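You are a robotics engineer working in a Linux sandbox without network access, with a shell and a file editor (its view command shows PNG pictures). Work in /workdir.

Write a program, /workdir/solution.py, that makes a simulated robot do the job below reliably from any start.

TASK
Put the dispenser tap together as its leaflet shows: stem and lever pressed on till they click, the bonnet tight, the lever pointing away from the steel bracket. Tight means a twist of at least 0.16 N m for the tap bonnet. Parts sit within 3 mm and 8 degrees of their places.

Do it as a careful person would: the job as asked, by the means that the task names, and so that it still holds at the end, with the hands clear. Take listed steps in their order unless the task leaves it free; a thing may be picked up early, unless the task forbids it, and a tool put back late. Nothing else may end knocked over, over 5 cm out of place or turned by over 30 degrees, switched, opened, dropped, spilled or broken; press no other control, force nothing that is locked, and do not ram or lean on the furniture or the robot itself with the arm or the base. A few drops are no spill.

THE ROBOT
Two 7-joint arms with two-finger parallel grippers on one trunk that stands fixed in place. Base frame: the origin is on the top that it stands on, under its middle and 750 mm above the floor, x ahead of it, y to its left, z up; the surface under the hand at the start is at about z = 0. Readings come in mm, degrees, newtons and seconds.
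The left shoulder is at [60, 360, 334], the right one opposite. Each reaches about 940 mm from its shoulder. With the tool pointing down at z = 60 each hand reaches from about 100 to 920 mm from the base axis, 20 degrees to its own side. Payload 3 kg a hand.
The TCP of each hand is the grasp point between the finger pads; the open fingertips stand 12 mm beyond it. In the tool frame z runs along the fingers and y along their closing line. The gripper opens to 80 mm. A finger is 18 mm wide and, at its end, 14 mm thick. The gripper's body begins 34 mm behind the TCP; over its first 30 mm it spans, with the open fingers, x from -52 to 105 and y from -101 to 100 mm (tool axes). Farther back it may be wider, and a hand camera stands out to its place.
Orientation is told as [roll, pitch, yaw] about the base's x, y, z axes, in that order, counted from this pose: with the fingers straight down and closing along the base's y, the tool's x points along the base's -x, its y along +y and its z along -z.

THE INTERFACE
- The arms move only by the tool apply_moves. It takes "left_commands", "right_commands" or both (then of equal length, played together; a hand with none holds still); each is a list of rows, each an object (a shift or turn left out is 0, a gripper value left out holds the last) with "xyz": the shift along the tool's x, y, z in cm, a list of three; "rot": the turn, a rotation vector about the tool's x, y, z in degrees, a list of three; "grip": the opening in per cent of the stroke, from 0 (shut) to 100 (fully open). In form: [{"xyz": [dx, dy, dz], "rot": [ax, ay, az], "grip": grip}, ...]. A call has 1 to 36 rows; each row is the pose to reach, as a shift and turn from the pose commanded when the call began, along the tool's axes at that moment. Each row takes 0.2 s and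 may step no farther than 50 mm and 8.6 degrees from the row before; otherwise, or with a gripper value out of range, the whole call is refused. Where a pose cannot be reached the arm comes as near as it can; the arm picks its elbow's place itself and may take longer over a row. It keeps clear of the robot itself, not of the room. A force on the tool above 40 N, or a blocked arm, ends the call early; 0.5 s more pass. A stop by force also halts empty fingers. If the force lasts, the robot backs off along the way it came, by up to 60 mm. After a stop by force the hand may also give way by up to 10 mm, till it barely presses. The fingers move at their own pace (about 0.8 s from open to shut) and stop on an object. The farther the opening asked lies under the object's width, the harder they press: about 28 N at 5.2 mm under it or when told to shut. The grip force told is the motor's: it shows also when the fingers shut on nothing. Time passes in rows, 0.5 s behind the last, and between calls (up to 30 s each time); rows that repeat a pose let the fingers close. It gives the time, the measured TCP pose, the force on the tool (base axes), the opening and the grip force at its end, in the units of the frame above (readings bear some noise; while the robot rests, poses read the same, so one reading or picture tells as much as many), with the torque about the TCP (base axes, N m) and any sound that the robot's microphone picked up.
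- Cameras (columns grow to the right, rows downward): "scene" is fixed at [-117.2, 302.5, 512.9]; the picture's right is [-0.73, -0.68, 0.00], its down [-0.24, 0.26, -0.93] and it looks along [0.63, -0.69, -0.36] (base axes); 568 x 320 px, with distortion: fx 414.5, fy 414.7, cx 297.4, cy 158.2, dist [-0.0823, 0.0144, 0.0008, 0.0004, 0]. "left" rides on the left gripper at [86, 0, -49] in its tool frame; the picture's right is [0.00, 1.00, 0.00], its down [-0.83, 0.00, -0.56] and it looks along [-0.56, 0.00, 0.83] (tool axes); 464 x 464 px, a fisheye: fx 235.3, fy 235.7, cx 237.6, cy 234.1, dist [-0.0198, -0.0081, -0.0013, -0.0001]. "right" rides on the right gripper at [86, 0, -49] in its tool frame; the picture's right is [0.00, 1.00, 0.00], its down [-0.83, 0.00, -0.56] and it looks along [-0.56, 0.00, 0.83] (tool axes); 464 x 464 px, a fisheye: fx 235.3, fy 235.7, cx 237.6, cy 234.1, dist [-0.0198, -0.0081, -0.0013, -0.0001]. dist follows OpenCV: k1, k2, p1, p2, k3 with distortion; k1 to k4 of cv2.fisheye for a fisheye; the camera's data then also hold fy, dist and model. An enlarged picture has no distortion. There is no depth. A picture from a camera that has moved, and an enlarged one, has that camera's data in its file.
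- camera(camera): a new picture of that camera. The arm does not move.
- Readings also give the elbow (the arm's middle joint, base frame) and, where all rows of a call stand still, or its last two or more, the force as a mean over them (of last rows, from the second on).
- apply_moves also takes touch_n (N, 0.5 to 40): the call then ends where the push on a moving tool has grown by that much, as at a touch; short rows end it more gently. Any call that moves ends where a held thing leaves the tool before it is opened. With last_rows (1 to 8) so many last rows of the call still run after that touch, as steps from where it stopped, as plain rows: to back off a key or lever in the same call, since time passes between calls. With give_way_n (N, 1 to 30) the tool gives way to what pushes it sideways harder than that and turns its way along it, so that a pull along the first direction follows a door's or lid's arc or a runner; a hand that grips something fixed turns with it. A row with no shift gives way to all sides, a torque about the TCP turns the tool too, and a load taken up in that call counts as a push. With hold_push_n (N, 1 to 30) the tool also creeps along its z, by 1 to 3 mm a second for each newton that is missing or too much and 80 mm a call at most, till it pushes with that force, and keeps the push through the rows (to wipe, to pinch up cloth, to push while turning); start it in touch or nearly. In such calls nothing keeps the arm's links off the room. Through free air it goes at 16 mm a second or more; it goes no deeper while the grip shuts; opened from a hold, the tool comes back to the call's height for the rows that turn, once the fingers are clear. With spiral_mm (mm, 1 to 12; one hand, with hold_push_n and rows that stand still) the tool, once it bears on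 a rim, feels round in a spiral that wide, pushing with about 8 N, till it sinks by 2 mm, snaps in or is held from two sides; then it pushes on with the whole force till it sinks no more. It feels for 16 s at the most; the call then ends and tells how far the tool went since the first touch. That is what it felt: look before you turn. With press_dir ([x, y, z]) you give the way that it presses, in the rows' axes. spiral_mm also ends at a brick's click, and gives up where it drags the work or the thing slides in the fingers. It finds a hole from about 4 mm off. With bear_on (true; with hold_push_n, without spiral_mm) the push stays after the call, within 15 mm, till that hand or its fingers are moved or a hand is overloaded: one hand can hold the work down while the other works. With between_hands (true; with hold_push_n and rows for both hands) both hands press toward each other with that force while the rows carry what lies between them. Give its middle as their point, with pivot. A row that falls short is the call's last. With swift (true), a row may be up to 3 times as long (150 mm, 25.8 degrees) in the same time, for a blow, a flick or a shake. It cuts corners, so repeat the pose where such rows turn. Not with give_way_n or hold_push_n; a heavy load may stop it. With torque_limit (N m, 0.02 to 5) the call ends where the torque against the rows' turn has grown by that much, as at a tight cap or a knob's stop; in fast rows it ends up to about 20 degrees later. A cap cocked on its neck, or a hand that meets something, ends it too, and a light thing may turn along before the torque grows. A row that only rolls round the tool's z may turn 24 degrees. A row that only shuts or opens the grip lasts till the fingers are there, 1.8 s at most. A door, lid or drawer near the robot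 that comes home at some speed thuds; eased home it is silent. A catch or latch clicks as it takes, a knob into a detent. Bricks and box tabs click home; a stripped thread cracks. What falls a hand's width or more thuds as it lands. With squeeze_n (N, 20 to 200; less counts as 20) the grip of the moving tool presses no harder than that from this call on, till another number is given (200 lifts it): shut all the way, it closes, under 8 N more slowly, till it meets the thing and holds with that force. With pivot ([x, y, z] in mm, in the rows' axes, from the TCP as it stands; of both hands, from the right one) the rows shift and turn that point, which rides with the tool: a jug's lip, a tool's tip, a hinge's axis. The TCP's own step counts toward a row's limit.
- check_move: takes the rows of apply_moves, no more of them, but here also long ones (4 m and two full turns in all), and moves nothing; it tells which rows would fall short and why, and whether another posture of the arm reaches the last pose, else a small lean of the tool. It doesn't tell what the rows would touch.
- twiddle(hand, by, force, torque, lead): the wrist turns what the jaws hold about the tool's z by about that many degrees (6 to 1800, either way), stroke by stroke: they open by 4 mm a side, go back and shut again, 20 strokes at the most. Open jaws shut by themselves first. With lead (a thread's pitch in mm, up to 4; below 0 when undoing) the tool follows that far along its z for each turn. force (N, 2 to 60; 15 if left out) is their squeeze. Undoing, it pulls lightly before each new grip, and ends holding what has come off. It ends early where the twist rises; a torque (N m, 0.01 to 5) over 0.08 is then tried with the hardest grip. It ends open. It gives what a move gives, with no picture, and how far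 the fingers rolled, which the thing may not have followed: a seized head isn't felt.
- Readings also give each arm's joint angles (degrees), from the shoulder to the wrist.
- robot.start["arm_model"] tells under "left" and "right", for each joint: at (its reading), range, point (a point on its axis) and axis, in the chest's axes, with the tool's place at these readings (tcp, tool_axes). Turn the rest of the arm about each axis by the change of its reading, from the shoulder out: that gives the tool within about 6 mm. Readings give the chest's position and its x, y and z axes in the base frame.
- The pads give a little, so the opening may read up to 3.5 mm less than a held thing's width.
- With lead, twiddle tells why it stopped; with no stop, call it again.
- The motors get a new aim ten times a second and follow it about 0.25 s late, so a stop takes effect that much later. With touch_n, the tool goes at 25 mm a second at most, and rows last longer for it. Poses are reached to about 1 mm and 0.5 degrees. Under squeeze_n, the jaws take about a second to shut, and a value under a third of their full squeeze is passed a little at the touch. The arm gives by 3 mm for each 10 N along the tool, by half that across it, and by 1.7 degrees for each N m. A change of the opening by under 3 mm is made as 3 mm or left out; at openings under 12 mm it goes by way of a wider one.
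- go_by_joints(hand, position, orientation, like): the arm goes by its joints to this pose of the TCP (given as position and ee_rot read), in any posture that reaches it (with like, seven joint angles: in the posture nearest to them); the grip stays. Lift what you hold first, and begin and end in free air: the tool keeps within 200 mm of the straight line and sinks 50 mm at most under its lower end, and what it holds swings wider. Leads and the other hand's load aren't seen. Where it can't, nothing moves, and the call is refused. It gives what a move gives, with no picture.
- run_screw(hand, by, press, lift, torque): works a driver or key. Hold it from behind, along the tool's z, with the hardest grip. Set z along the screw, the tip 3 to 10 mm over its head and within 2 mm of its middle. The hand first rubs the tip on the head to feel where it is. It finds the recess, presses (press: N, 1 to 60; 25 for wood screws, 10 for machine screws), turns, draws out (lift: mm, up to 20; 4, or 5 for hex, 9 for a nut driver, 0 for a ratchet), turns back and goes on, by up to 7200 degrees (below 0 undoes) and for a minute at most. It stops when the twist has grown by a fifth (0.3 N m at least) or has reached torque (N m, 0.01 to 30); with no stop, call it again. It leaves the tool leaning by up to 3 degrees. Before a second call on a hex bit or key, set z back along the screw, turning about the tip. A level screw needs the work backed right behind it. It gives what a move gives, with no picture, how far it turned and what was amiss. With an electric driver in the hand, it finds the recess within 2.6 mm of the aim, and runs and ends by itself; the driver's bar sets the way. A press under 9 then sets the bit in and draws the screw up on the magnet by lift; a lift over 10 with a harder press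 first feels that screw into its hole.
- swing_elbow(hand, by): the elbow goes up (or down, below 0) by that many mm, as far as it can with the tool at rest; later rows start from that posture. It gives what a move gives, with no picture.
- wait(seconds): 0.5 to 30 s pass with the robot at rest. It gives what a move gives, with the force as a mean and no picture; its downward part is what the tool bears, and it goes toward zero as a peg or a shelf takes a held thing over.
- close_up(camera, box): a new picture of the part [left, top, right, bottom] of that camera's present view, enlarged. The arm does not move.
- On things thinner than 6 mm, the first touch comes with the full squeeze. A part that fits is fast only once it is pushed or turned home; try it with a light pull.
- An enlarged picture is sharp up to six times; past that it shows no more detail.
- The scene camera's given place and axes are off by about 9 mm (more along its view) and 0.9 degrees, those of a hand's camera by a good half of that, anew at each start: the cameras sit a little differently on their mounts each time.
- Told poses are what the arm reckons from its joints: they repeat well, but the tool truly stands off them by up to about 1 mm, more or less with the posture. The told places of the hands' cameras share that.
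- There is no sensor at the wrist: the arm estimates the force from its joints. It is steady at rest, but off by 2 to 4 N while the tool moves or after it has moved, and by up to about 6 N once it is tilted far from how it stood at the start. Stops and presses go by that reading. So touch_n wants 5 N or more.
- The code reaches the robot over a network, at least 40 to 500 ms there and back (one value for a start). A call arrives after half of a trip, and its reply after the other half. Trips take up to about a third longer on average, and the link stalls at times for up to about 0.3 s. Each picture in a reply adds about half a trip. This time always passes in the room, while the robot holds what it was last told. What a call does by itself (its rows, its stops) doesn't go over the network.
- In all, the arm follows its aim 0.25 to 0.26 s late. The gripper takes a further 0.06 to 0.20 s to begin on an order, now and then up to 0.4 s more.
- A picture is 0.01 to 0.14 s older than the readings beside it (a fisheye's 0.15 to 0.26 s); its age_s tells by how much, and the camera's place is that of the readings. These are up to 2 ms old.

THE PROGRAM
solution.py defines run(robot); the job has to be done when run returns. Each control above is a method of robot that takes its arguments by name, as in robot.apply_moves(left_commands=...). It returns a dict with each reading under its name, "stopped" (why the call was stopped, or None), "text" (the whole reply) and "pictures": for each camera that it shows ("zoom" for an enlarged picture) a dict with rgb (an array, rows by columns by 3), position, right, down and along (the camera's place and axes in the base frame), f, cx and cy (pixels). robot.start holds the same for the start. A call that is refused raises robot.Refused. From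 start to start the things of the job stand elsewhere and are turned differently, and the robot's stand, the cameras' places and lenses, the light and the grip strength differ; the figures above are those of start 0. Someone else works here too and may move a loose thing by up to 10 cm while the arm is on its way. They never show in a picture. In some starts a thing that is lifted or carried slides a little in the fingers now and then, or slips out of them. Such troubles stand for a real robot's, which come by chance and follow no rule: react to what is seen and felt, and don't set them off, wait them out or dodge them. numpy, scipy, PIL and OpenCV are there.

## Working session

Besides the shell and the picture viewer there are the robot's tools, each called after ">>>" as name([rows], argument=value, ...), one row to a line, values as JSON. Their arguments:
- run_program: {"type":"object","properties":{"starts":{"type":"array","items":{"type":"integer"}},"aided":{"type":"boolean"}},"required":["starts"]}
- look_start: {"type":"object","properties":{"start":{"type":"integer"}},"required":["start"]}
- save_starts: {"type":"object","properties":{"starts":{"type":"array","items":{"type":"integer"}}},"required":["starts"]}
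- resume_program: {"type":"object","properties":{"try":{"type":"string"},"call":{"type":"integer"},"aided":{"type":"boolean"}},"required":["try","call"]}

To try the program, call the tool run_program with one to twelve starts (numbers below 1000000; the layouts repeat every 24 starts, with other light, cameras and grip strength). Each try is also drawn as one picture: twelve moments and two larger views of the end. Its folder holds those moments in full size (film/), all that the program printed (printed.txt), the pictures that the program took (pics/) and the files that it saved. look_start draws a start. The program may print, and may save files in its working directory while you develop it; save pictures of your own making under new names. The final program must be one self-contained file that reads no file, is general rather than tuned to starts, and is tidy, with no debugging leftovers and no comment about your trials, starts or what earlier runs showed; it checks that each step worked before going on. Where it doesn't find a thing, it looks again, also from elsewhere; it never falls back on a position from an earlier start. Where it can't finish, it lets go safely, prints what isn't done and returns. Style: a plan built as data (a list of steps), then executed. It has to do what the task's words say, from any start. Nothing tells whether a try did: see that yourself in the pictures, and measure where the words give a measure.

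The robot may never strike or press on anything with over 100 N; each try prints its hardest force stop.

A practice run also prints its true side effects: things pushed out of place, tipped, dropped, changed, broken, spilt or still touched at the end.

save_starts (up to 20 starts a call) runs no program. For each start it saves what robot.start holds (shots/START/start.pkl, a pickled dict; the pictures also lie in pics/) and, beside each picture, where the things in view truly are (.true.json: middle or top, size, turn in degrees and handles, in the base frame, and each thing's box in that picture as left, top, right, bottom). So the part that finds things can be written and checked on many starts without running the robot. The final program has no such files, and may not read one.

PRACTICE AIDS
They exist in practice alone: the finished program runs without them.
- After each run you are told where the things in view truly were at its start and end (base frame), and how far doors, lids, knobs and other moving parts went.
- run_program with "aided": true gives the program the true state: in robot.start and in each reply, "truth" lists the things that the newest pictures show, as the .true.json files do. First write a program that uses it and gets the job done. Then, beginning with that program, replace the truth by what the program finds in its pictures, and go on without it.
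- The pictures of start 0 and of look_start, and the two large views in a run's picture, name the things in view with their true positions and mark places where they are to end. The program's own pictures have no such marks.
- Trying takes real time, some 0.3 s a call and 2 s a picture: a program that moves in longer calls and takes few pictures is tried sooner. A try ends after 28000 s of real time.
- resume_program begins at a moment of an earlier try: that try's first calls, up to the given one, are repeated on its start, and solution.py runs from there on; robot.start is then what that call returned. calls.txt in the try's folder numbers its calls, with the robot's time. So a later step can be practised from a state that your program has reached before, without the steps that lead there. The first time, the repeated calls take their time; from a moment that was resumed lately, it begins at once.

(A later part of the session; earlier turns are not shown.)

```bash
cd /workdir; cat > tab.py <<'E'
import json,pickle
names=['seal cup','valve stem','tap spring','tap bonnet','blue tap lever','tap parts board']
allnames=set()
for n in names:
  print(n)
  for i in range(24):
    T={}
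    for c in ['scene','left','right']:
        for t in json.load(open(f'shots/{i}/pics/000_{c}.true.json'))['things']:
            T[t['name']]=t; allnames.add(t['name'])
    t=T.get(n)
    print('  ',i, t and {k:v for k,v in t.items() if k not in('name','box','size')})
print(allnames)
for i in range(24):
    d=pickle.load(open(f'shots/{i}/start.pkl','rb'))
    print(i,d['left_position'],d['right_position'],d['right_ee_rot'],d['right_joint angles'],d['chest position'], d['pictures']['right']['f'],d['pictures']['right']['cx'],d['pictures']['right']['cy'])
E
python3 tab.py;  python3 -c "
from PIL import Image
ims=[Image.open(f'shots/{i}/pics/000_right.png') for i in range(12,24)]
W,H=ims[0].size
m=Image.new('RGB',(W*4,H*3))
for i,im in enumerate(ims): m.paste(im,((i%4)*W,(i//4)*H))
m.save('v/rights2.png')
"
```

```text
seal cup
   0 {'centre': [284.0, -540.0, 10.0], 'yaw': 161.0, 'tilt': 0, 'foot_top_z': [0.0, 20.0]}
   1 {'centre': [273.0, -275.0, 10.0], 'yaw': 19.0, 'tilt': 0, 'foot_top_z': [0.0, 20.0]}
   2 {'centre': [403.0, -654.0, 10.0], 'yaw': 50.0, 'tilt': 0, 'foot_top_z': [0.0, 20.0]}
   3 {'centre': [236.0, -573.0, 10.0], 'yaw': 128.0, 'tilt': 0, 'foot_top_z': [0.0, 20.0]}
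   4 {'centre': [462.0, -384.0, 10.0], 'yaw': 177.0, 'tilt': 0, 'foot_top_z': [0.0, 20.0]}
   5 {'centre': [221.0, -234.0, 10.0], 'yaw': 31.0, 'tilt': 0, 'foot_top_z': [0.0, 20.0]}
   6 {'centre': [428.0, -368.0, 10.0], 'yaw': -47.0, 'tilt': 0, 'foot_top_z': [0.0, 20.0]}
   7 {'centre': [420.0, -335.0, 10.0], 'yaw': 109.0, 'tilt': 0, 'foot_top_z': [0.0, 20.0]}
   8 {'centre': [218.0, -575.0, 10.0], 'yaw': -53.0, 'tilt': 0, 'foot_top_z': [0.0, 20.0]}
   9 {'centre': [447.0, -576.0, 10.0], 'yaw': -83.0, 'tilt': 0, 'foot_top_z': [0.0, 20.0]}
   10 {'centre': [298.0, -503.0, 10.0], 'yaw': 128.0, 'tilt': 0, 'foot_top_z': [0.0, 20.0]}
   11 {'centre': [241.0, -334.0, 10.0], 'yaw': -15.0, 'tilt': 0, 'foot_top_z': [0.0, 20.0]}
   12 {'centre': [405.0, -179.0, 10.0], 'yaw': -180.0, 'tilt': 0, 'foot_top_z': [0.0, 20.0]}
   13 {'centre': [236.0, -264.0, 10.0], 'yaw': -133.0, 'tilt': 0, 'foot_top_z': [0.0, 20.0]}
   14 {'centre': [372.0, -508.0, 10.0], 'yaw': -160.0, 'tilt': 0, 'foot_top_z': [0.0, 20.0]}
   15 {'centre': [417.0, -382.0, 10.0], 'yaw': 98.0, 'tilt': 0, 'foot_top_z': [0.0, 20.0]}
   16 {'centre': [279.0, -174.0, 10.0], 'yaw': 60.0, 'tilt': 0, 'foot_top_z': [0.0, 20.0]}
   17 {'centre': [376.0, -460.0, 10.0], 'yaw': 117.0, 'tilt': 0, 'foot_top_z': [0.0, 20.0]}
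   18 {'centre': [416.0, -250.0, 10.0], 'yaw': 121.0, 'tilt': 0, 'foot_top_z': [0.0, 20.0]}
   19 {'centre': [223.0, -265.0, 10.0], 'yaw': 140.0, 'tilt': 0, 'foot_top_z': [0.0, 20.0]}
   20 {'centre': [437.0, -226.0, 10.0], 'yaw': 168.0, 'tilt': 0, 'foot_top_z': [0.0, 20.0]}
   21 {'centre': [198.0, -214.0, 10.0], 'yaw': -80.0, 'tilt': 0, 'foot_top_z': [0.0, 20.0]}
   22 {'centre': [425.0, -309.0, 10.0], 'yaw': 1.0, 'tilt': 0, 'foot_top_z': [0.0, 20.0]}
   23 {'centre': [401.0, -511.0, 10.0], 'yaw': -46.0, 'tilt': 0, 'foot_top_z': [0.0, 20.0]}
valve stem
   0 {'centre': [385.0, -584.0, 6.0], 'yaw': -176.0, 'tilt': 98, 'foot_top_z': [-5.0, 18.0]}
   1 {'centre': [441.0, -287.0, 6.0], 'yaw': 8.0, 'tilt': 98, 'foot_top_z': [-5.0, 18.0]}
   2 {'centre': [417.0, -605.0, 6.0], 'yaw': -13.0, 'tilt': 98, 'foot_top_z': [-5.0, 18.0]}
   3 {'centre': [269.0, -313.0, 6.0], 'yaw': -10.0, 'tilt': 98, 'foot_top_z': [-5.0, 18.0]}
   4 {'centre': [441.0, -309.0, 6.0], 'yaw': 139.0, 'tilt': 98, 'foot_top_z': [-5.0, 18.0]}
   5 {'centre': [460.0, -273.0, 6.0], 'yaw': -112.0, 'tilt': 98, 'foot_top_z': [-5.0, 18.0]}
   6 {'centre': [206.0, -550.0, 6.0], 'yaw': -94.0, 'tilt': 98, 'foot_top_z': [-5.0, 18.0]}
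   7 {'centre': [337.0, -489.0, 6.0], 'yaw': 18.0, 'tilt': 98, 'foot_top_z': [-5.0, 17.0]}
   8 {'centre': [435.0, -292.0, 6.0], 'yaw': 148.0, 'tilt': 98, 'foot_top_z': [-5.0, 18.0]}
   9 {'centre': [458.0, -460.0, 6.0], 'yaw': 1.0, 'tilt': 98, 'foot_top_z': [-5.0, 18.0]}
   10 {'centre': [157.0, -232.0, 6.0], 'yaw': 133.0, 'tilt': 98, 'foot_top_z': [-5.0, 18.0]}
   11 {'centre': [462.0, -468.0, 6.0], 'yaw': -64.0, 'tilt': 98, 'foot_top_z': [-5.0, 18.0]}
   12 {'centre': [490.0, -363.0, 6.0], 'yaw': -100.0, 'tilt': 98, 'foot_top_z': [-5.0, 18.0]}
   13 {'centre': [412.0, -242.0, 6.0], 'yaw': 175.0, 'tilt': 98, 'foot_top_z': [-5.0, 18.0]}
   14 {'centre': [252.0, -431.0, 6.0], 'yaw': -59.0, 'tilt': 98, 'foot_top_z': [-5.0, 18.0]}
   15 {'centre': [448.0, -270.0, 6.0], 'yaw': -126.0, 'tilt': 98, 'foot_top_z': [-5.0, 18.0]}
   16 {'centre': [401.0, -292.0, 6.0], 'yaw': -19.0, 'tilt': 98, 'foot_top_z': [-5.0, 18.0]}
   17 {'centre': [341.0, -501.0, 6.0], 'yaw': 27.0, 'tilt': 98, 'foot_top_z': [-5.0, 18.0]}
   18 {'centre': [502.0, -493.0, 6.0], 'yaw': -42.0, 'tilt': 98, 'foot_top_z': [-5.0, 18.0]}
   19 {'centre': [217.0, -522.0, 6.0], 'yaw': -17.0, 'tilt': 98, 'foot_top_z': [-5.0, 18.0]}
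   20 {'centre': [430.0, -485.0, 6.0], 'yaw': -165.0, 'tilt': 98, 'foot_top_z': [-5.0, 18.0]}
   21 {'centre': [450.0, -426.0, 6.0], 'yaw': 15.0, 'tilt': 98, 'foot_top_z': [-5.0, 18.0]}
   22 {'centre': [437.0, -502.0, 6.0], 'yaw': -36.0, 'tilt': 98, 'foot_top_z': [-5.0, 18.0]}
   23 {'centre': [241.0, -302.0, 6.0], 'yaw': -57.0, 'tilt': 98, 'foot_top_z': [-5.0, 18.0]}
tap spring
   0 {'centre': [496.0, -467.0, 6.0], 'yaw': 37.0, 'tilt': 0, 'foot_top_z': [0.0, 12.0]}
   1 {'centre': [411.0, -393.0, 6.0], 'yaw': 44.0, 'tilt': 0, 'foot_top_z': [0.0, 12.0]}
   2 {'centre': [277.0, -517.0, 20.0], 'yaw': -104.0, 'tilt': 0, 'foot_top_z': [14.0, 26.0]}
   3 {'centre': [455.0, -338.0, 6.0], 'yaw': 5.0, 'tilt': 0, 'foot_top_z': [0.0, 12.0]}
   4 {'centre': [324.0, -397.0, 20.0], 'yaw': -131.0, 'tilt': 0, 'foot_top_z': [14.0, 26.0]}
   5 {'centre': [404.0, -395.0, 20.0], 'yaw': -43.0, 'tilt': 0, 'foot_top_z': [14.0, 26.0]}
   6 {'centre': [308.0, -507.0, 6.0], 'yaw': -3.0, 'tilt': 0, 'foot_top_z': [0.0, 12.0]}
   7 {'centre': [440.0, -431.0, 6.0], 'yaw': -51.0, 'tilt': 0, 'foot_top_z': [0.0, 12.0]}
   8 {'centre': [513.0, -416.0, 6.0], 'yaw': 151.0, 'tilt': 0, 'foot_top_z': [0.0, 12.0]}
   9 {'centre': [268.0, -531.0, 20.0], 'yaw': -52.0, 'tilt': 0, 'foot_top_z': [14.0, 26.0]}
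   10 {'centre': [318.0, -339.0, 20.0], 'yaw': -43.0, 'tilt': 0, 'foot_top_z': [14.0, 26.0]}
   11 {'centre': [223.0, -575.0, 20.0], 'yaw': -99.0, 'tilt': 0, 'foot_top_z': [14.0, 26.0]}
   12 {'centre': [231.0, -212.0, 6.0], 'yaw': 132.0, 'tilt': 0, 'foot_top_z': [0.0, 12.0]}
   13 {'centre': [300.0, -515.0, 6.0], 'yaw': -139.0, 'tilt': 0, 'foot_top_z': [0.0, 12.0]}
   14 {'centre': [263.0, -251.0, 6.0], 'yaw': 86.0, 'tilt': 0, 'foot_top_z': [0.0, 12.0]}
   15 {'centre': [452.0, -232.0, 6.0], 'yaw': 79.0, 'tilt': 0, 'foot_top_z': [0.0, 12.0]}
   16 {'centre': [449.0, -449.0, 6.0], 'yaw': 170.0, 'tilt': 0, 'foot_top_z': [0.0, 12.0]}
   17 {'centre': [477.0, -285.0, 6.0], 'yaw': 28.0, 'tilt': 0, 'foot_top_z': [0.0, 12.0]}
   18 {'centre': [452.0, -306.0, 6.0], 'yaw': 17.0, 'tilt': 0, 'foot_top_z': [0.0, 12.0]}
   19 {'centre': [361.0, -506.0, 20.0], 'yaw': -78.0, 'tilt': 0, 'foot_top_z': [14.0, 26.0]}
   20 {'centre': [416.0, -273.0, 6.0], 'yaw': 120.0, 'tilt': 0, 'foot_top_z': [0.0, 12.0]}
   21 {'centre': [447.0, -208.0, 6.0], 'yaw': -158.0, 'tilt': 0, 'foot_top_z': [0.0, 12.0]}
   22 {'centre': [420.0, -616.0, 6.0], 'yaw': 156.0, 'tilt': 0, 'foot_top_z': [0.0, 12.0]}
   23 {'centre': [402.0, -360.0, 20.0], 'yaw': -157.0, 'tilt': 0, 'foot_top_z': [14.0, 26.0]}
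tap bonnet
   0 {'centre': [453.0, -408.0, 10.0], 'yaw': -152.0, 'tilt': 0, 'foot_top_z': [0.0, 21.0]}
   1 {'centre': [435.0, -510.0, 10.0], 'yaw': -155.0, 'tilt': 0, 'foot_top_z': [0.0, 21.0]}
   2 {'centre': [201.0, -624.0, 10.0], 'yaw': 72.0, 'tilt': 0, 'foot_top_z': [0.0, 21.0]}
   3 {'centre': [454.0, -540.0, 10.0], 'yaw': 10.0, 'tilt': 0, 'foot_top_z': [0.0, 21.0]}
   4 {'centre': [246.0, -476.0, 10.0], 'yaw': -46.0, 'tilt': 0, 'foot_top_z': [0.0, 21.0]}
   5 {'centre': [336.0, -285.0, 10.0], 'yaw': 108.0, 'tilt': 0, 'foot_top_z': [0.0, 21.0]}
   6 {'centre': [261.0, -473.0, 10.0], 'yaw': -82.0, 'tilt': 0, 'foot_top_z': [0.0, 21.0]}
   7 {'centre': [414.0, -283.0, 10.0], 'yaw': 1.0, 'tilt': 0, 'foot_top_z': [0.0, 21.0]}
   8 {'centre': [294.0, -358.0, 10.0], 'yaw': 75.0, 'tilt': 0, 'foot_top_z': [0.0, 21.0]}
   9 {'centre': [178.0, -600.0, 10.0], 'yaw': 75.0, 'tilt': 0, 'foot_top_z': [0.0, 21.0]}
   10 {'centre': [235.0, -441.0, 10.0], 'yaw': 28.0, 'tilt': 0, 'foot_top_z': [0.0, 21.0]}
   11 {'centre': [338.0, -361.0, 12.0], 'yaw': 70.0, 'tilt': 6, 'foot_top_z': [-1.0, 25.0]}
   12 {'centre': [402.0, -428.0, 19.0], 'yaw': 159.0, 'tilt': 34, 'foot_top_z': [-3.0, 40.0]}
   13 {'centre': [439.0, -496.0, 10.0], 'yaw': -41.0, 'tilt': 0, 'foot_top_z': [0.0, 21.0]}
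   14 {'centre': [242.0, -340.0, 10.0], 'yaw': 165.0, 'tilt': 0, 'foot_top_z': [0.0, 21.0]}
   15 {'centre': [389.0, -504.0, 10.0], 'yaw': 6.0, 'tilt': 0, 'foot_top_z': [0.0, 21.0]}
   16 {'centre': [209.0, -291.0, 24.0], 'yaw': -17.0, 'tilt': 0, 'foot_top_z': [14.0, 35.0]}
   17 {'centre': [339.0, -337.0, 10.0], 'yaw': -163.0, 'tilt': 0, 'foot_top_z': [0.0, 21.0]}
   18 {'centre': [455.0, -356.0, 10.0], 'yaw': 55.0, 'tilt': 0, 'foot_top_z': [0.0, 21.0]}
   19 {'centre': [420.0, -424.0, 10.0], 'yaw': -34.0, 'tilt': 0, 'foot_top_z': [0.0, 21.0]}
   20 {'centre': [245.0, -405.0, 10.0], 'yaw': 95.0, 'tilt': 0, 'foot_top_z': [0.0, 21.0]}
   21 {'centre': [368.0, -336.0, 24.0], 'yaw': -136.0, 'tilt': 0, 'foot_top_z': [14.0, 35.0]}
   22 {'centre': [270.0, -608.0, 10.0], 'yaw': -149.0, 'tilt': 0, 'foot_top_z': [0.0, 21.0]}
   23 {'centre': [258.0, -466.0, 10.0], 'yaw': 4.0, 'tilt': 0, 'foot_top_z': [0.0, 21.0]}
blue tap lever
   0 {'centre': [255.0, -455.0, 20.0], 'yaw': 144.0, 'tilt': 22, 'foot_top_z': [2.0, 37.0]}
   1 {'centre': [353.0, -490.0, 19.0], 'yaw': 147.0, 'tilt': 31, 'foot_top_z': [-2.0, 41.0]}
   2 {'centre': [377.0, -427.0, 6.0], 'yaw': 136.0, 'tilt': 22, 'foot_top_z': [-12.0, 23.0]}
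   3 {'centre': [337.0, -576.0, 11.0], 'yaw': -151.0, 'tilt': 4, 'foot_top_z': [0.0, 22.0]}
   4 {'centre': [349.0, -279.0, 6.0], 'yaw': 85.0, 'tilt': 22, 'foot_top_z': [-12.0, 23.0]}
   5 {'centre': [253.0, -473.0, 6.0], 'yaw': 115.0, 'tilt': 22, 'foot_top_z': [-12.0, 23.0]}
   6 {'centre': [364.0, -639.0, 20.0], 'yaw': -66.0, 'tilt': 22, 'foot_top_z': [2.0, 37.0]}
   7 {'centre': [245.0, -448.0, 6.0], 'yaw': -140.0, 'tilt': 22, 'foot_top_z': [-12.0, 23.0]}
   8 {'centre': [374.0, -502.0, 20.0], 'yaw': 19.0, 'tilt': 22, 'foot_top_z': [2.0, 37.0]}
   9 {'centre': [321.0, -579.0, 16.0], 'yaw': 80.0, 'tilt': 46, 'foot_top_z': [-10.0, 41.0]}
   10 {'centre': [420.0, -439.0, 6.0], 'yaw': 169.0, 'tilt': 22, 'foot_top_z': [-12.0, 23.0]}
   11 {'centre': [455.0, -524.0, 6.0], 'yaw': 66.0, 'tilt': 22, 'foot_top_z': [-12.0, 23.0]}
   12 {'centre': [262.0, -459.0, 10.0], 'yaw': 97.0, 'tilt': 3, 'foot_top_z': [0.0, 20.0]}
   13 {'centre': [258.0, -411.0, 6.0], 'yaw': -116.0, 'tilt': 22, 'foot_top_z': [-12.0, 23.0]}
   14 {'centre': [448.0, -470.0, 6.0], 'yaw': 165.0, 'tilt': 22, 'foot_top_z': [-12.0, 23.0]}
   15 {'centre': [228.0, -359.0, 20.0], 'yaw': 47.0, 'tilt': 22, 'foot_top_z': [2.0, 37.0]}
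   16 {'centre': [442.0, -391.0, 6.0], 'yaw': -46.0, 'tilt': 22, 'foot_top_z': [-12.0, 23.0]}
   17 {'centre': [293.0, -436.0, 10.0], 'yaw': 169.0, 'tilt': 3, 'foot_top_z': [0.0, 20.0]}
   18 {'centre': [394.0, -483.0, 10.0], 'yaw': -169.0, 'tilt': 3, 'foot_top_z': [0.0, 21.0]}
   19 {'centre': [256.0, -604.0, 6.0], 'yaw': 140.0, 'tilt': 22, 'foot_top_z': [-12.0, 23.0]}
   20 {'centre': [343.0, -507.0, 6.0], 'yaw': -135.0, 'tilt': 22, 'foot_top_z': [-12.0, 23.0]}
   21 {'centre': [308.0, -268.0, 6.0], 'yaw': 54.0, 'tilt': 22, 'foot_top_z': [-12.0, 23.0]}
   22 {'centre': [327.0, -357.0, 7.0], 'yaw': 154.0, 'tilt': 17, 'foot_top_z': [-9.0, 22.0]}
   23 {'centre': [239.0, -414.0, 6.0], 'yaw': -96.0, 'tilt': 22, 'foot_top_z': [-12.0, 23.0]}
tap parts board
   0 {'centre': [256.0, -394.0, 13.0], 'yaw': -69.0, 'tilt': 0, 'foot_top_z': [0.0, 26.0]}
   1 {'centre': [322.0, -522.0, 13.0], 'yaw': -102.0, 'tilt': 0, 'foot_top_z': [0.0, 26.0]}
   2 {'centre': [298.0, -545.0, 13.0], 'yaw': -90.0, 'tilt': 0, 'foot_top_z': [0.0, 26.0]}
   3 {'centre': [348.0, -495.0, 13.0], 'yaw': -90.0, 'tilt': 0, 'foot_top_z': [0.0, 26.0]}
   4 {'centre': [348.0, -395.0, 13.0], 'yaw': -90.0, 'tilt': 0, 'foot_top_z': [0.0, 26.0]}
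   5 {'centre': [348.0, -395.0, 13.0], 'yaw': -90.0, 'tilt': 0, 'foot_top_z': [0.0, 26.0]}
   6 None
   7 {'centre': [348.0, -395.0, 13.0], 'yaw': -90.0, 'tilt': 0, 'foot_top_z': [0.0, 26.0]}
   8 {'centre': [348.0, -495.0, 13.0], 'yaw': -90.0, 'tilt': 0, 'foot_top_z': [0.0, 26.0]}
   9 {'centre': [256.0, -581.0, 13.0], 'yaw': -73.0, 'tilt': 0, 'foot_top_z': [0.0, 26.0]}
   10 {'centre': [357.0, -377.0, 13.0], 'yaw': -99.0, 'tilt': 0, 'foot_top_z': [0.0, 26.0]}
   11 None
   12 {'centre': [331.0, -433.0, 13.0], 'yaw': -89.0, 'tilt': 0, 'foot_top_z': [0.0, 26.0]}
   13 {'centre': [348.0, -395.0, 13.0], 'yaw': -90.0, 'tilt': 0, 'foot_top_z': [0.0, 26.0]}
   14 {'centre': [371.0, -384.0, 13.0], 'yaw': -84.0, 'tilt': 0, 'foot_top_z': [0.0, 26.0]}
   15 {'centre': [254.0, -369.0, 13.0], 'yaw': -115.0, 'tilt': 0, 'foot_top_z': [0.0, 26.0]}
   16 {'centre': [254.0, -356.0, 13.0], 'yaw': -82.0, 'tilt': 0, 'foot_top_z': [0.0, 26.0]}
   17 {'centre': [253.0, -354.0, 13.0], 'yaw': -61.0, 'tilt': 0, 'foot_top_z': [0.0, 26.0]}
   18 {'centre': [348.0, -395.0, 13.0], 'yaw': -90.0, 'tilt': 0, 'foot_top_z': [0.0, 26.0]}
   19 {'centre': [309.0, -490.0, 13.0], 'yaw': -88.0, 'tilt': 0, 'foot_top_z': [0.0, 26.0]}
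   20 {'centre': [348.0, -395.0, 13.0], 'yaw': -90.0, 'tilt': 0, 'foot_top_z': [0.0, 26.0]}
   21 {'centre': [352.0, -394.0, 13.0], 'yaw': -89.0, 'tilt': 0, 'foot_top_z': [0.0, 26.0]}
   22 {'centre': [348.0, -495.0, 13.0], 'yaw': -90.0, 'tilt': 0, 'foot_top_z': [0.0, 26.0]}
   23 {'centre': [348.0, -395.0, 13.0], 'yaw': -90.0, 'tilt': 0, 'foot_top_z': [0.0, 26.0]}
{'valve stem', 'tap spring', 'thumb nut', 'dispenser tap leaflet', 'tap bonnet', 'domed nut', 'mill spring', 'hand mill leaflet', 'mill parts board', 'spring collar', 'mill spindle', 'tap parts board', 'grind ring', 'crank knob', 'cone burr', 'seal cup', 'blue tap lever'}
0 [555.5, -69.0, 294.9] [330.6, -496.8, 289.6] [0.0, -0.1, 0.1] [0.6, -48.3, -27.6, 163.1, -22.7, 63.5, -8.1] [0.1, -0.1, 334.0] 235.3 237.6 234.1
1 [546.4, -23.9, 329.9] [363.1, -500.0, 354.9] [0.1, -0.1, 0.0] [-23.6, -40.3, -1.2, 152.2, -0.7, 68.1, -24.1] [-0.0, -0.1, 334.0] 235.3 237.6 234.1
2 [601.3, -66.0, 334.2] [379.8, -452.9, 278.3] [0.0, 0.0, 0.0] [-19.9, -35.6, 3.8, 160.7, 2.7, 54.9, -18.4] [-0.1, 0.0, 333.9] 235.3 237.6 234.1
3 [516.8, -1.9, 304.4] [356.2, -502.8, 363.3] [0.0, 0.0, 0.0] [-24.5, -41.6, -1.1, 151.8, -0.8, 69.8, -25.1] [-0.1, -0.0, 334.0] 235.3 237.6 234.1
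4 [551.4, -97.2, 307.1] [263.6, -407.0, 376.0] [-0.1, 0.1, 0.1] [3.8, -71.0, -11.4, 162.3, -10.8, 88.3, 0.3] [0.1, 0.2, 333.9] 235.3 237.6 234.1
5 [485.0, -10.9, 308.1] [333.8, -438.8, 376.4] [0.0, 0.0, 0.1] [-14.6, -51.5, -1.2, 155.4, -1.0, 76.1, -15.2] [0.0, 0.1, 334.0] 235.3 237.6 234.1
6 [537.4, -74.7, 335.6] [448.9, -473.2, 376.0] [0.0, 0.0, 0.1] [-15.2, -26.9, -0.9, 139.3, -0.5, 67.6, -15.9] [0.1, 0.1, 334.1] 235.3 237.6 234.1
7 [612.6, -62.9, 313.1] [273.2, -401.0, 375.7] [0.0, 0.0, 0.0] [4.6, -68.7, -10.8, 161.8, -10.1, 86.7, 1.3] [-0.1, 0.1, 333.9] 235.3 237.6 234.1
8 [561.6, -110.4, 266.7] [381.8, -393.6, 355.4] [0.0, 0.0, 0.0] [-5.6, -42.5, -0.4, 153.4, -0.2, 69.0, -5.8] [0.1, 0.1, 334.0] 235.3 237.6 234.1
9 [571.3, -114.9, 305.3] [411.5, -554.7, 279.8] [0.0, 0.0, 0.0] [-30.8, -21.6, 1.7, 149.6, 0.8, 52.0, -29.7] [-0.2, 0.1, 334.2] 235.3 237.6 234.1
10 [542.6, -62.1, 361.6] [312.7, -413.4, 326.9] [0.0, 0.1, 0.1] [2.8, -58.4, -13.3, 164.9, -11.8, 73.3, -0.8] [-0.1, -0.1, 334.1] 235.3 237.6 234.1
11 [613.8, -17.0, 269.0] [474.0, -513.7, 313.5] [0.0, 0.0, 0.1] [-20.7, -16.9, 0.3, 139.9, 0.1, 57.1, -20.5] [0.1, 0.0, 334.0] 235.3 237.6 234.1
12 [554.7, -74.7, 309.9] [379.7, -411.7, 310.3] [-0.1, -0.1, 0.2] [-11.9, -40.3, 2.6, 158.9, 1.8, 61.3, -11.0] [-0.0, -0.1, 334.0] 235.3 237.6 234.1
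13 [553.0, -89.2, 280.3] [265.7, -406.9, 361.9] [0.0, -0.1, -0.1] [2.7, -71.0, -11.4, 164.5, -10.8, 86.1, -0.1] [0.0, -0.1, 334.1] 235.3 237.6 234.1
14 [548.6, -110.9, 297.5] [381.5, -409.3, 304.7] [0.0, -0.1, 0.1] [-13.1, -39.6, 4.2, 159.2, 3.1, 60.3, -11.4] [-0.1, -0.0, 334.1] 235.3 237.6 234.1
15 [565.0, -21.7, 365.7] [344.8, -441.2, 308.1] [-0.1, 0.0, 0.1] [3.7, -48.9, -19.0, 162.4, -15.7, 65.8, -2.5] [0.1, -0.1, 333.9] 235.3 237.6 234.1
16 [560.2, -49.6, 322.1] [343.6, -424.6, 362.0] [-0.1, 0.0, 0.1] [-9.9, -50.0, -2.5, 156.7, -2.1, 73.3, -10.9] [-0.2, -0.1, 333.9] 235.3 237.6 234.1
17 [509.4, -74.9, 332.3] [357.5, -431.0, 297.8] [-0.2, 0.0, 0.0] [5.8, -45.7, -19.0, 162.3, -15.4, 62.6, -0.5] [0.0, 0.1, 334.0] 235.3 237.6 234.1
18 [648.1, -3.1, 307.0] [381.1, -410.7, 333.1] [0.0, 0.0, 0.0] [-8.5, -41.3, -0.4, 156.0, -0.3, 65.3, -8.7] [-0.1, 0.0, 334.0] 235.3 237.6 234.1
19 [633.4, -16.6, 359.5] [323.3, -458.8, 293.6] [0.0, 0.0, 0.0] [4.2, -53.4, -24.7, 165.7, -21.5, 66.7, -2.3] [0.0, 0.0, 334.0] 235.3 237.6 234.1
20 [481.8, -56.6, 370.5] [288.0, -390.3, 376.7] [-0.1, 0.0, 0.0] [4.8, -65.2, -9.0, 160.7, -8.2, 84.3, 1.9] [0.1, 0.0, 334.1] 235.3 237.6 234.1
21 [543.1, -19.2, 345.0] [384.5, -445.5, 328.2] [0.0, 0.0, 0.2] [-15.0, -38.7, 0.1, 155.1, 0.1, 63.6, -15.0] [0.0, 0.0, 334.0] 235.3 237.6 234.1
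22 [582.2, -102.0, 332.3] [427.5, -449.8, 282.2] [0.0, 0.1, 0.0] [-15.4, -26.3, 1.6, 153.2, 0.9, 53.1, -14.5] [-0.1, 0.0, 334.2] 235.3 237.6 234.1
23 [483.0, -47.1, 367.6] [370.4, -417.1, 369.7] [0.1, 0.1, 0.1] [-8.2, -44.6, -1.9, 152.6, -1.3, 72.1, -9.2] [0.1, -0.1, 334.1] 235.3 237.6 234.1
```

View /workdir/v/rights2.png

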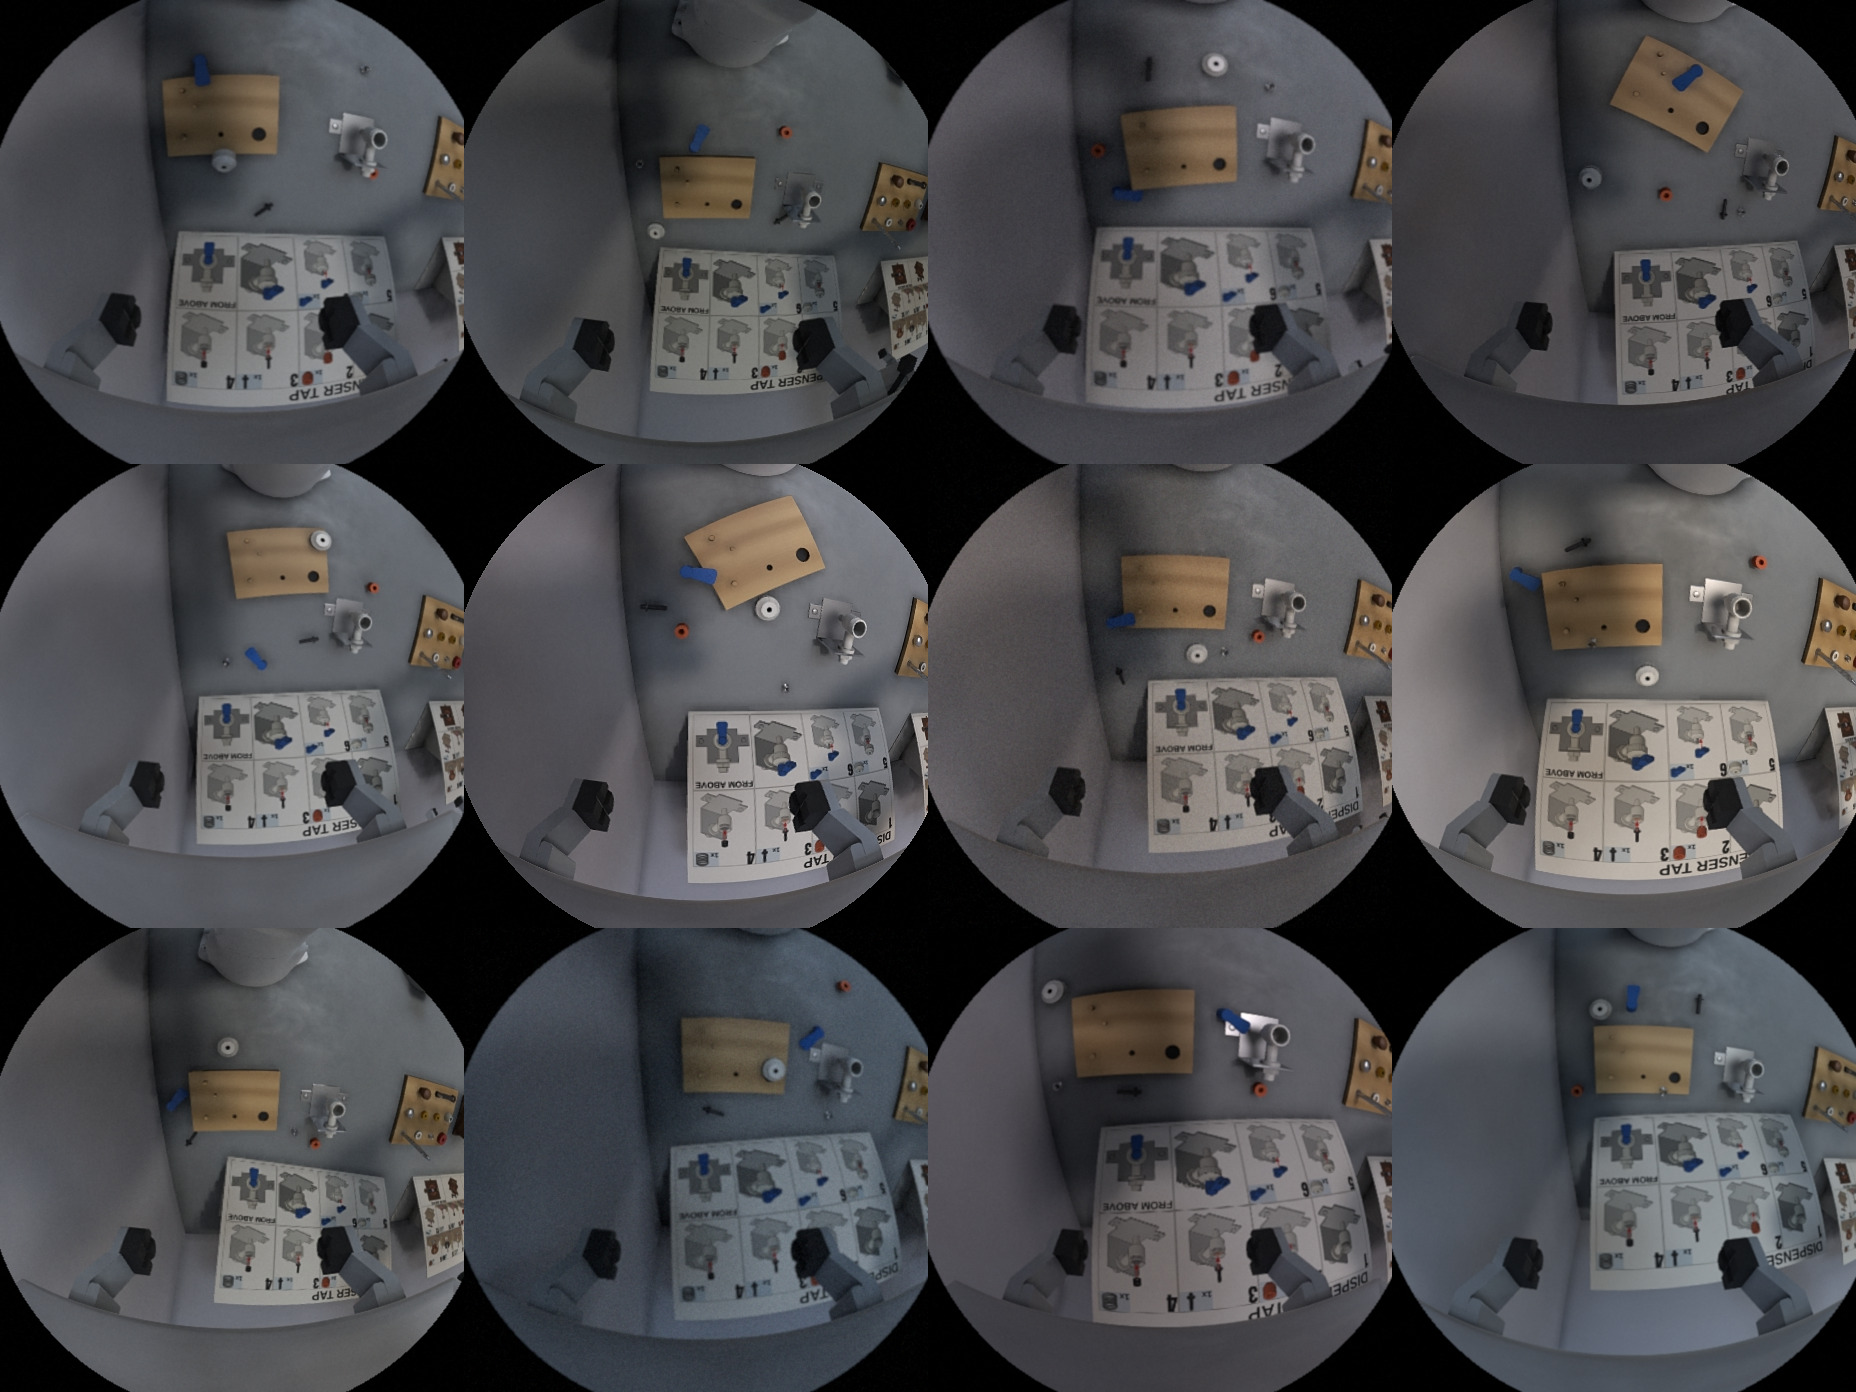

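```bash
cd /workdir; cat > lib0.py <<'E'
import numpy as np, cv2, pickle, time
from scipy.spatial.transform import Rotation as Rot
from PIL import Image
R0=np.diag([-1.,1,-1])
def rpy2R(r): return Rot.from_euler('xyz',r,degrees=True).as_matrix()@R0
def R2rpy(R): return Rot.from_matrix(R@R0).as_euler('xyz',degrees=True)
class Arm:
    def __init__(s,robot,hand):
        s.r=robot; s.h=hand; s.last=robot.start; s.p,s.R=s.meas()
    def meas(s):
        return np.array(s.last[s.h+'_position'],float), rpy2R(s.last[s.h+'_ee_rot'])
    def go(s,p,R=None,grip=None,step=40,astep=8,hold=0,**kw):
        p=np.array(p,float); R=s.R if R is None else R
        d=p-s.p; rv=Rot.from_matrix(s.R.T@R).as_rotvec(degrees=True)
        n=max(1,int(np.ceil(max(np.linalg.norm(d)/step,np.linalg.norm(rv)/astep))))
        if n+hold>36:
            s.go(s.p+d/2,s.R@Rot.from_rotvec(rv/2,degrees=True).as_matrix(),grip,step,astep,**kw)
            return s.go(p,R,grip,step,astep,hold,**kw)
        rows=[]
        for i in range(1,n+1+hold):
            f=min(1,i/n)
            row={'xyz':(s.R.T@d*f/10).tolist(),'rot':(rv*f).tolist()}
            if grip is not None: row['grip']=grip
            rows.append(row)
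        s.last=s.r.apply_moves(**{s.h+'_commands':rows},**kw)
        if s.last['stopped']:
            print('STOP',s.last['stopped']); s.p,s.R=s.meas()
        else: s.p,s.R=p,R
        return s.last
def save(name,pic):
    Image.fromarray(pic['rgb']).save(name+'.png')
    pickle.dump(pic,open(name+'.pkl','wb'))
def ray_px(pic,P):
    d=np.array(P,float)-pic['position']
    v=np.array([d@pic['right'],d@pic['down'],d@pic['along']])
    if pic.get('model')=='fisheye':
        r=np.hypot(v[0],v[1]); th=np.arctan2(r,v[2]); k=pic['dist']
        td=th*(1+k[0]*th**2+k[1]*th**4+k[2]*th**6+k[3]*th**8)
        return np.array([pic['cx']+pic['f']*td*v[0]/max(r,1e-9),pic['cy']+pic['fy']*td*v[1]/max(r,1e-9)])
    return np.array([pic['cx']+pic['f']*v[0]/v[2],pic['cy']+pic['f']*v[1]/v[2]])
def zoom(robot,hand,pic,P,half):
    u=ray_px(pic,P)
    return robot.close_up(camera=hand,box=[int(u[0]-half),int(u[1]-half),int(u[0]+half),int(u[1]+half)])
E
cat > ex1.py <<'E'
def run(robot):
    a=Arm(robot,'right')
    print(robot.start.get('truth'))
    t=time.time()
    r=a.go([450,-430,260],rpy2R([0,-20,0]))
    print(time.time()-t, r['text'], r.keys(), r['pictures'].keys())
    pic=r['pictures']['right']; save('a0',pic)
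    for i,box in enumerate([[100,130,380,410],[120,160,250,290],[240,160,370,290],[120,260,250,390],[240,260,370,390]]):
        t=time.time()
        z=robot.close_up(camera='right',box=box)
        print(time.time()-t,z['text'],{k:(v if k!='rgb' else v.shape) for k,v in z['pictures']['zoom'].items()})
        save(f'z{i}',z['pictures']['zoom'])
    print(z.keys())
    c=robot.camera(camera='right'); print(c['text'],c.keys())
E
cat lib0.py ex1.py > solution.py
```

```text
(no output)
```

>>> run_program(starts=[0], aided=true)

```text
start 0: the program crashed; ended at 1 s after 1 calls; force stops 0; side effects: none; picture: runs/004_start0/film.png
truly, at the start (base frame, mm): seal cup middle [284.0, -540.0, 10.0], turned 161.0 degrees; tap spring middle [496.0, -467.0, 6.0], turned 37.0 degrees; valve stem middle [385.0, -584.0, 6.0], turned -176.0 degrees; tap bonnet middle [453.0, -408.0, 10.0], turned -152.0 degrees; blue tap lever middle [255.0, -455.0, 20.0], turned 144.0 degrees; mill spindle middle [403.0, -95.0, 68.0], turned -90.0 degrees; tap parts board middle [256.0, -394.0, 13.0], turned -69.0 degrees; spring collar middle [403.0, -41.0, 18.0], turned -90.0 degrees; mill spring middle [403.0, 13.0, 20.0], turned -90.0 degrees; grind ring middle [406.0, 67.0, 21.0], turned -90.0 degrees; domed nut middle [346.0, -98.0, 23.0], turned -90.0 degrees; thumb nut middle [346.0, -44.0, 21.0], turned -90.0 degrees; thumb nut middle [346.0, 9.0, 21.0], turned -90.0 degrees; mill parts board middle [348.0, -15.0, 11.0], turned -90.0 degrees; cone burr middle [342.0, 65.0, 23.0], turned -90.0 degrees; crank knob middle [290.0, -70.0, 29.0], turned -90.0 degrees
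truly, at the end (base frame, mm): seal cup middle [284.0, -540.0, 10.0], turned 161.0 degrees; tap spring middle [496.0, -467.0, 6.0], turned 37.0 degrees; valve stem middle [385.0, -584.0, 6.0], turned -176.0 degrees; tap bonnet middle [453.0, -408.0, 10.0], turned -152.0 degrees; blue tap lever middle [255.0, -455.0, 20.0], turned 144.0 degrees; dispenser tap leaflet middle [637.0, -391.0, 133.0], turned -89.0 degrees; mill spindle middle [403.0, -95.0, 68.0], turned -90.0 degrees; spring collar middle [403.0, -41.0, 18.0], turned -90.0 degrees; tap parts board middle [256.0, -394.0, 13.0], turned -69.0 degrees; mill spring middle [403.0, 13.0, 20.0], turned -90.0 degrees; grind ring middle [406.0, 67.0, 21.0], turned -90.0 degrees; domed nut middle [346.0, -98.0, 23.0], turned -90.0 degrees; thumb nut middle [346.0, -44.0, 21.0], turned -90.0 degrees; thumb nut middle [346.0, 9.0, 21.0], turned -90.0 degrees; mill parts board middle [348.0, -15.0, 11.0], turned -90.0 degrees; cone burr middle [342.0, 65.0, 23.0], turned -90.0 degrees
06.0, 67.0, 21.0], 'size': [34.0, 34.0, 14.0], 'yaw': -90.0, 'tilt': 0, 'foot_top_z': [14.0, 28.0]}, {'name': 'domed nut', 'centre': [346.0, -98.0, 23.0], 'size': [24.0, 24.0, 17.0], 'yaw': -90.0, 'tilt': 0, 'foot_top_z': [14.0, 31.0]}, {'name': 'thumb nut', 'centre': [346.0, -44.0, 21.0], 'size': [22.0, 22.0, 14.0], 'yaw': -90.0, 'tilt': 0, 'foot_top_z': [14.0, 28.0]}, {'name': 'thumb nut', 'centre': [346.0, 9.0, 21.0], 'size': [22.0, 22.0, 14.0], 'yaw': -90.0, 'tilt': 0, 'foot_top_z': [14.0, 28.0]}, {'name': 'mill parts board', 'centre': [348.0, -15.0, 11.0], 'size': [215.0, 170.0, 21.0], 'yaw': -90.0, 'tilt': 0, 'foot_top_z': [0.0, 21.0]}, {'name': 'cone burr', 'centre': [342.0, 65.0, 23.0], 'size': [28.0, 28.0, 18.0], 'yaw': -90.0,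 'tilt': 0, 'foot_top_z': [14.0, 32.0]}, {'name': 'crank knob', 'centre': [290.0, -70.0, 29.0], 'size': [28.0, 28.0, 30.0], 'yaw': -90.0, 'tilt': 0, 'foot_top_z': [14.0, 44.0]}]
0.28429412841796875 clock: 1.4
left_position: [555.5, -68.9, 294.9]
left_ee_rot: [0.0, 0.0, 0.1]
left_wrist_force: [0.8, -0.2, 0.1]
left_torque: [0.08, 0.08, -0.03]
left_opening: 80.0
left_grip_force: 0.2
left_joint angles: [37.7, 20.4, 3.6, 96.4, -1.4, 63.2, 41.8]
left_elbow: [205.0, 240.9, 601.1]
right_position: [449.4, -430.1, 259.8]
right_ee_rot: [0.0, -19.5, -0.2]
right_wrist_force: [-2.5, -1.0, 0.4]
right_torque: [0.04, -0.32, 0.08]
right_opening: 80.0
right_grip_force: 0.1
right_joint angles: [10.6, -30.6, -26.0, 164.9, -19.6, 25.1, 2.3]
right_elbow: [-29.0, -413.1, 644.0]
right joints allow a turn about the tool's z of: [180.0, -240.0]
chest position: [0.1, -0.1, 334.0]
chest axes: [[1.0, 0.0, 0.0], [0.0, 1.0, 0.0], [0.0, 0.0, 1.0]] dict_keys(['stopped', 'text', 'clock', 'left_position', 'left_ee_rot', 'left_wrist_force', 'left_torque', 'left_opening', 'left_grip_force', 'left_joint angles', 'left_elbow', 'right_position', 'right_ee_rot', 'right_wrist_force', 'right_torque', 'right_opening', 'right_grip_force', 'right_joint angles', 'right_elbow', "right joints allow a turn about the tool's z of", 'chest position', 'chest axes', 'truth', 'pictures']) dict_keys([])
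Traceback (most recent call last):
  File "solution.py", line 50, in run
    pic=r['pictures']['right']; save('a0',pic)
        ~~~~~~~~~~~~~^^^^^^^^^
KeyError: 'right'
```

```bash
cd /workdir; cat > ex1.py <<'E'
def run(robot):
    a=Arm(robot,'right')
    t=time.time()
    r=a.go([480,-400,280],rpy2R([0,0,0]))
    c=robot.camera(camera='right'); print(time.time()-t,c['text'],c.keys())
    pic=c['pictures']['right']; save('a0',pic)
    for i,(P,h) in enumerate([([640,-391,133],150),([670,-310,180],70),([670,-470,180],70),([610,-310,60],60),([610,-470,60],60)]):
        t=time.time()
        z=zoom(robot,'right',pic,P,h)
        print(time.time()-t,z['text'],{k:(v if k!='rgb' else v.shape) for k,v in z['pictures']['zoom'].items()})
        save(f'z{i}',z['pictures']['zoom'])
    print(z.keys())
    # look at the parts
    for n,P in dict(cup=[284,-540,10],stem=[385,-584,6],spring=[496,-467,6],bonnet=[453,-408,10],lever=[255,-455,20],body=[375,-275,60]).items():
        a.go([a.p[0],a.p[1],170])
        a.go([P[0]-10 if P[0]>330 else P[0]+30,P[1],170])
        if n!='body': a.go([a.p[0],P[1],90])
        c=robot.camera(camera='right'); pic=c['pictures']['right']; save('f_'+n,pic)
        z=zoom(robot,'right',pic,P,45 if n!='body' else 100); save('z_'+n,z['pictures']['zoom'])
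E
cat lib0.py ex1.py > solution.py
```

```text
(no output)
```

>>> run_program(starts=[0], aided=true)

```text
start 0: the program ran to its end; ended at 34 s after 36 calls; force stops 2, the hardest at 40 N; side effects: none; picture: runs/005_start0/film.png
truly, at the start (base frame, mm): seal cup middle [284.0, -540.0, 10.0], turned 161.0 degrees; tap spring middle [496.0, -467.0, 6.0], turned 37.0 degrees; valve stem middle [385.0, -584.0, 6.0], turned -176.0 degrees; tap bonnet middle [453.0, -408.0, 10.0], turned -152.0 degrees; blue tap lever middle [255.0, -455.0, 20.0], turned 144.0 degrees; mill spindle middle [403.0, -95.0, 68.0], turned -90.0 degrees; tap parts board middle [256.0, -394.0, 13.0], turned -69.0 degrees; spring collar middle [403.0, -41.0, 18.0], turned -90.0 degrees; mill spring middle [403.0, 13.0, 20.0], turned -90.0 degrees; grind ring middle [406.0, 67.0, 21.0], turned -90.0 degrees; domed nut middle [346.0, -98.0, 23.0], turned -90.0 degrees; thumb nut middle [346.0, -44.0, 21.0], turned -90.0 degrees; thumb nut middle [346.0, 9.0, 21.0], turned -90.0 degrees; mill parts board middle [348.0, -15.0, 11.0], turned -90.0 degrees; cone burr middle [342.0, 65.0, 23.0], turned -90.0 degrees; crank knob middle [290.0, -70.0, 29.0], turned -90.0 degrees
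truly, at the end (base frame, mm): seal cup middle [284.0, -540.0, 10.0], turned 161.0 degrees; tap spring middle [496.0, -467.0, 6.0], turned 37.0 degrees; valve stem middle [385.0, -584.0, 6.0], turned -176.0 degrees; tap bonnet middle [453.0, -408.0, 10.0], turned -152.0 degrees; blue tap lever middle [255.0, -455.0, 20.0], turned 144.0 degrees; mill spindle middle [403.0, -95.0, 68.0], turned -90.0 degrees; domed nut middle [346.0, -98.0, 23.0], turned -90.0 degrees; tap parts board middle [256.0, -394.0, 13.0], turned -69.0 degrees; crank knob middle [290.0, -70.0, 29.0], turned -90.0 degrees; spring collar middle [403.0, -41.0, 18.0], turned -90.0 degrees; thumb nut middle [346.0, -44.0, 21.0], turned -90.0 degrees; dispenser tap leaflet middle [637.0, -391.0, 133.0], turned -89.0 degrees; mill spring middle [403.0, 13.0, 20.0], turned -90.0 degrees; grind ring middle [406.0, 67.0, 21.0], turned -90.0 degrees; mill parts board middle [348.0, -15.0, 11.0], turned -90.0 degrees; thumb nut middle [346.0, 9.0, 21.0], turned -90.0 degrees
0.8143937587738037 taken dict_keys(['stopped', 'text', 'taken', 'truth', 'pictures'])
0.3629419803619385 0.46 times; it has an f, cx and cy of its own {'position': array([ 391.6, -400.5,  329.2]), 'right': array([-0.0019,  1.    ,  0.0011]), 'down': array([0.8267, 0.0009, 0.5627]), 'along': array([ 0.5627,  0.0021, -0.8267]), 'f': 108.2, 'cx': 231.8, 'cy': 231.8, 'age_s': 0.185, 'rgb': (464, 464, 3)}
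0.3196377754211426 1.93 times; it has an f, cx and cy of its own {'position': array([ 391.6, -400.5,  329.3]), 'right': array([-0.0019,  1.    ,  0.0011]), 'down': array([0.8267, 0.0009, 0.5627]), 'along': array([ 0.5627,  0.0021, -0.8267]), 'f': 453.0, 'cx': 30.2, 'cy': -75.7, 'age_s': 0.186, 'rgb': (464, 464, 3)}
0.30716562271118164 2.01 times; it has an f, cx and cy of its own {'position': array([ 391.6, -400.5,  329.3]), 'right': array([-0.0019,  1.    ,  0.0011]), 'down': array([0.8267, 0.0009, 0.5627]), 'along': array([ 0.5627,  0.002 , -0.8267]), 'f': 472.1, 'cx': 398.1, 'cy': -81.0, 'age_s': 0.177, 'rgb': (464, 464, 3)}
0.3115732669830322 3.34 times; it has an f, cx and cy of its own {'position': array([ 391.6, -400.5,  329.3]), 'right': array([-0.0019,  1.    ,  0.0011]), 'down': array([0.8267, 0.0009, 0.5627]), 'along': array([ 0.5627,  0.002 , -0.8267]), 'f': 786.0, 'cx': 2.0, 'cy': 156.3, 'age_s': 0.188, 'rgb': (464, 464, 3)}
0.3023414611816406 3.44 times; it has an f, cx and cy of its own {'position': array([ 391.6, -400.5,  329.3]), 'right': array([-0.0018,  1.    ,  0.0011]), 'down': array([0.8267, 0.0009, 0.5627]), 'along': array([ 0.5627,  0.002 , -0.8267]), 'f': 810.3, 'cx': 419.4, 'cy': 155.5, 'age_s': 0.179, 'rgb': (464, 464, 3)}
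dict_keys(['stopped', 'text', '3.44 times; it has an f, cx and cy of its own', 'truth', 'pictures'])
STOP stopped in row 2 (right hand): the force on the tool passed its limit at 40 N (the readings are from after the stop); the commanded pose is now the measured one
STOP stopped in row 2 (right hand): the force on the tool passed its limit at 40 N (the readings are from after the stop); the commanded pose is now the measured one
```

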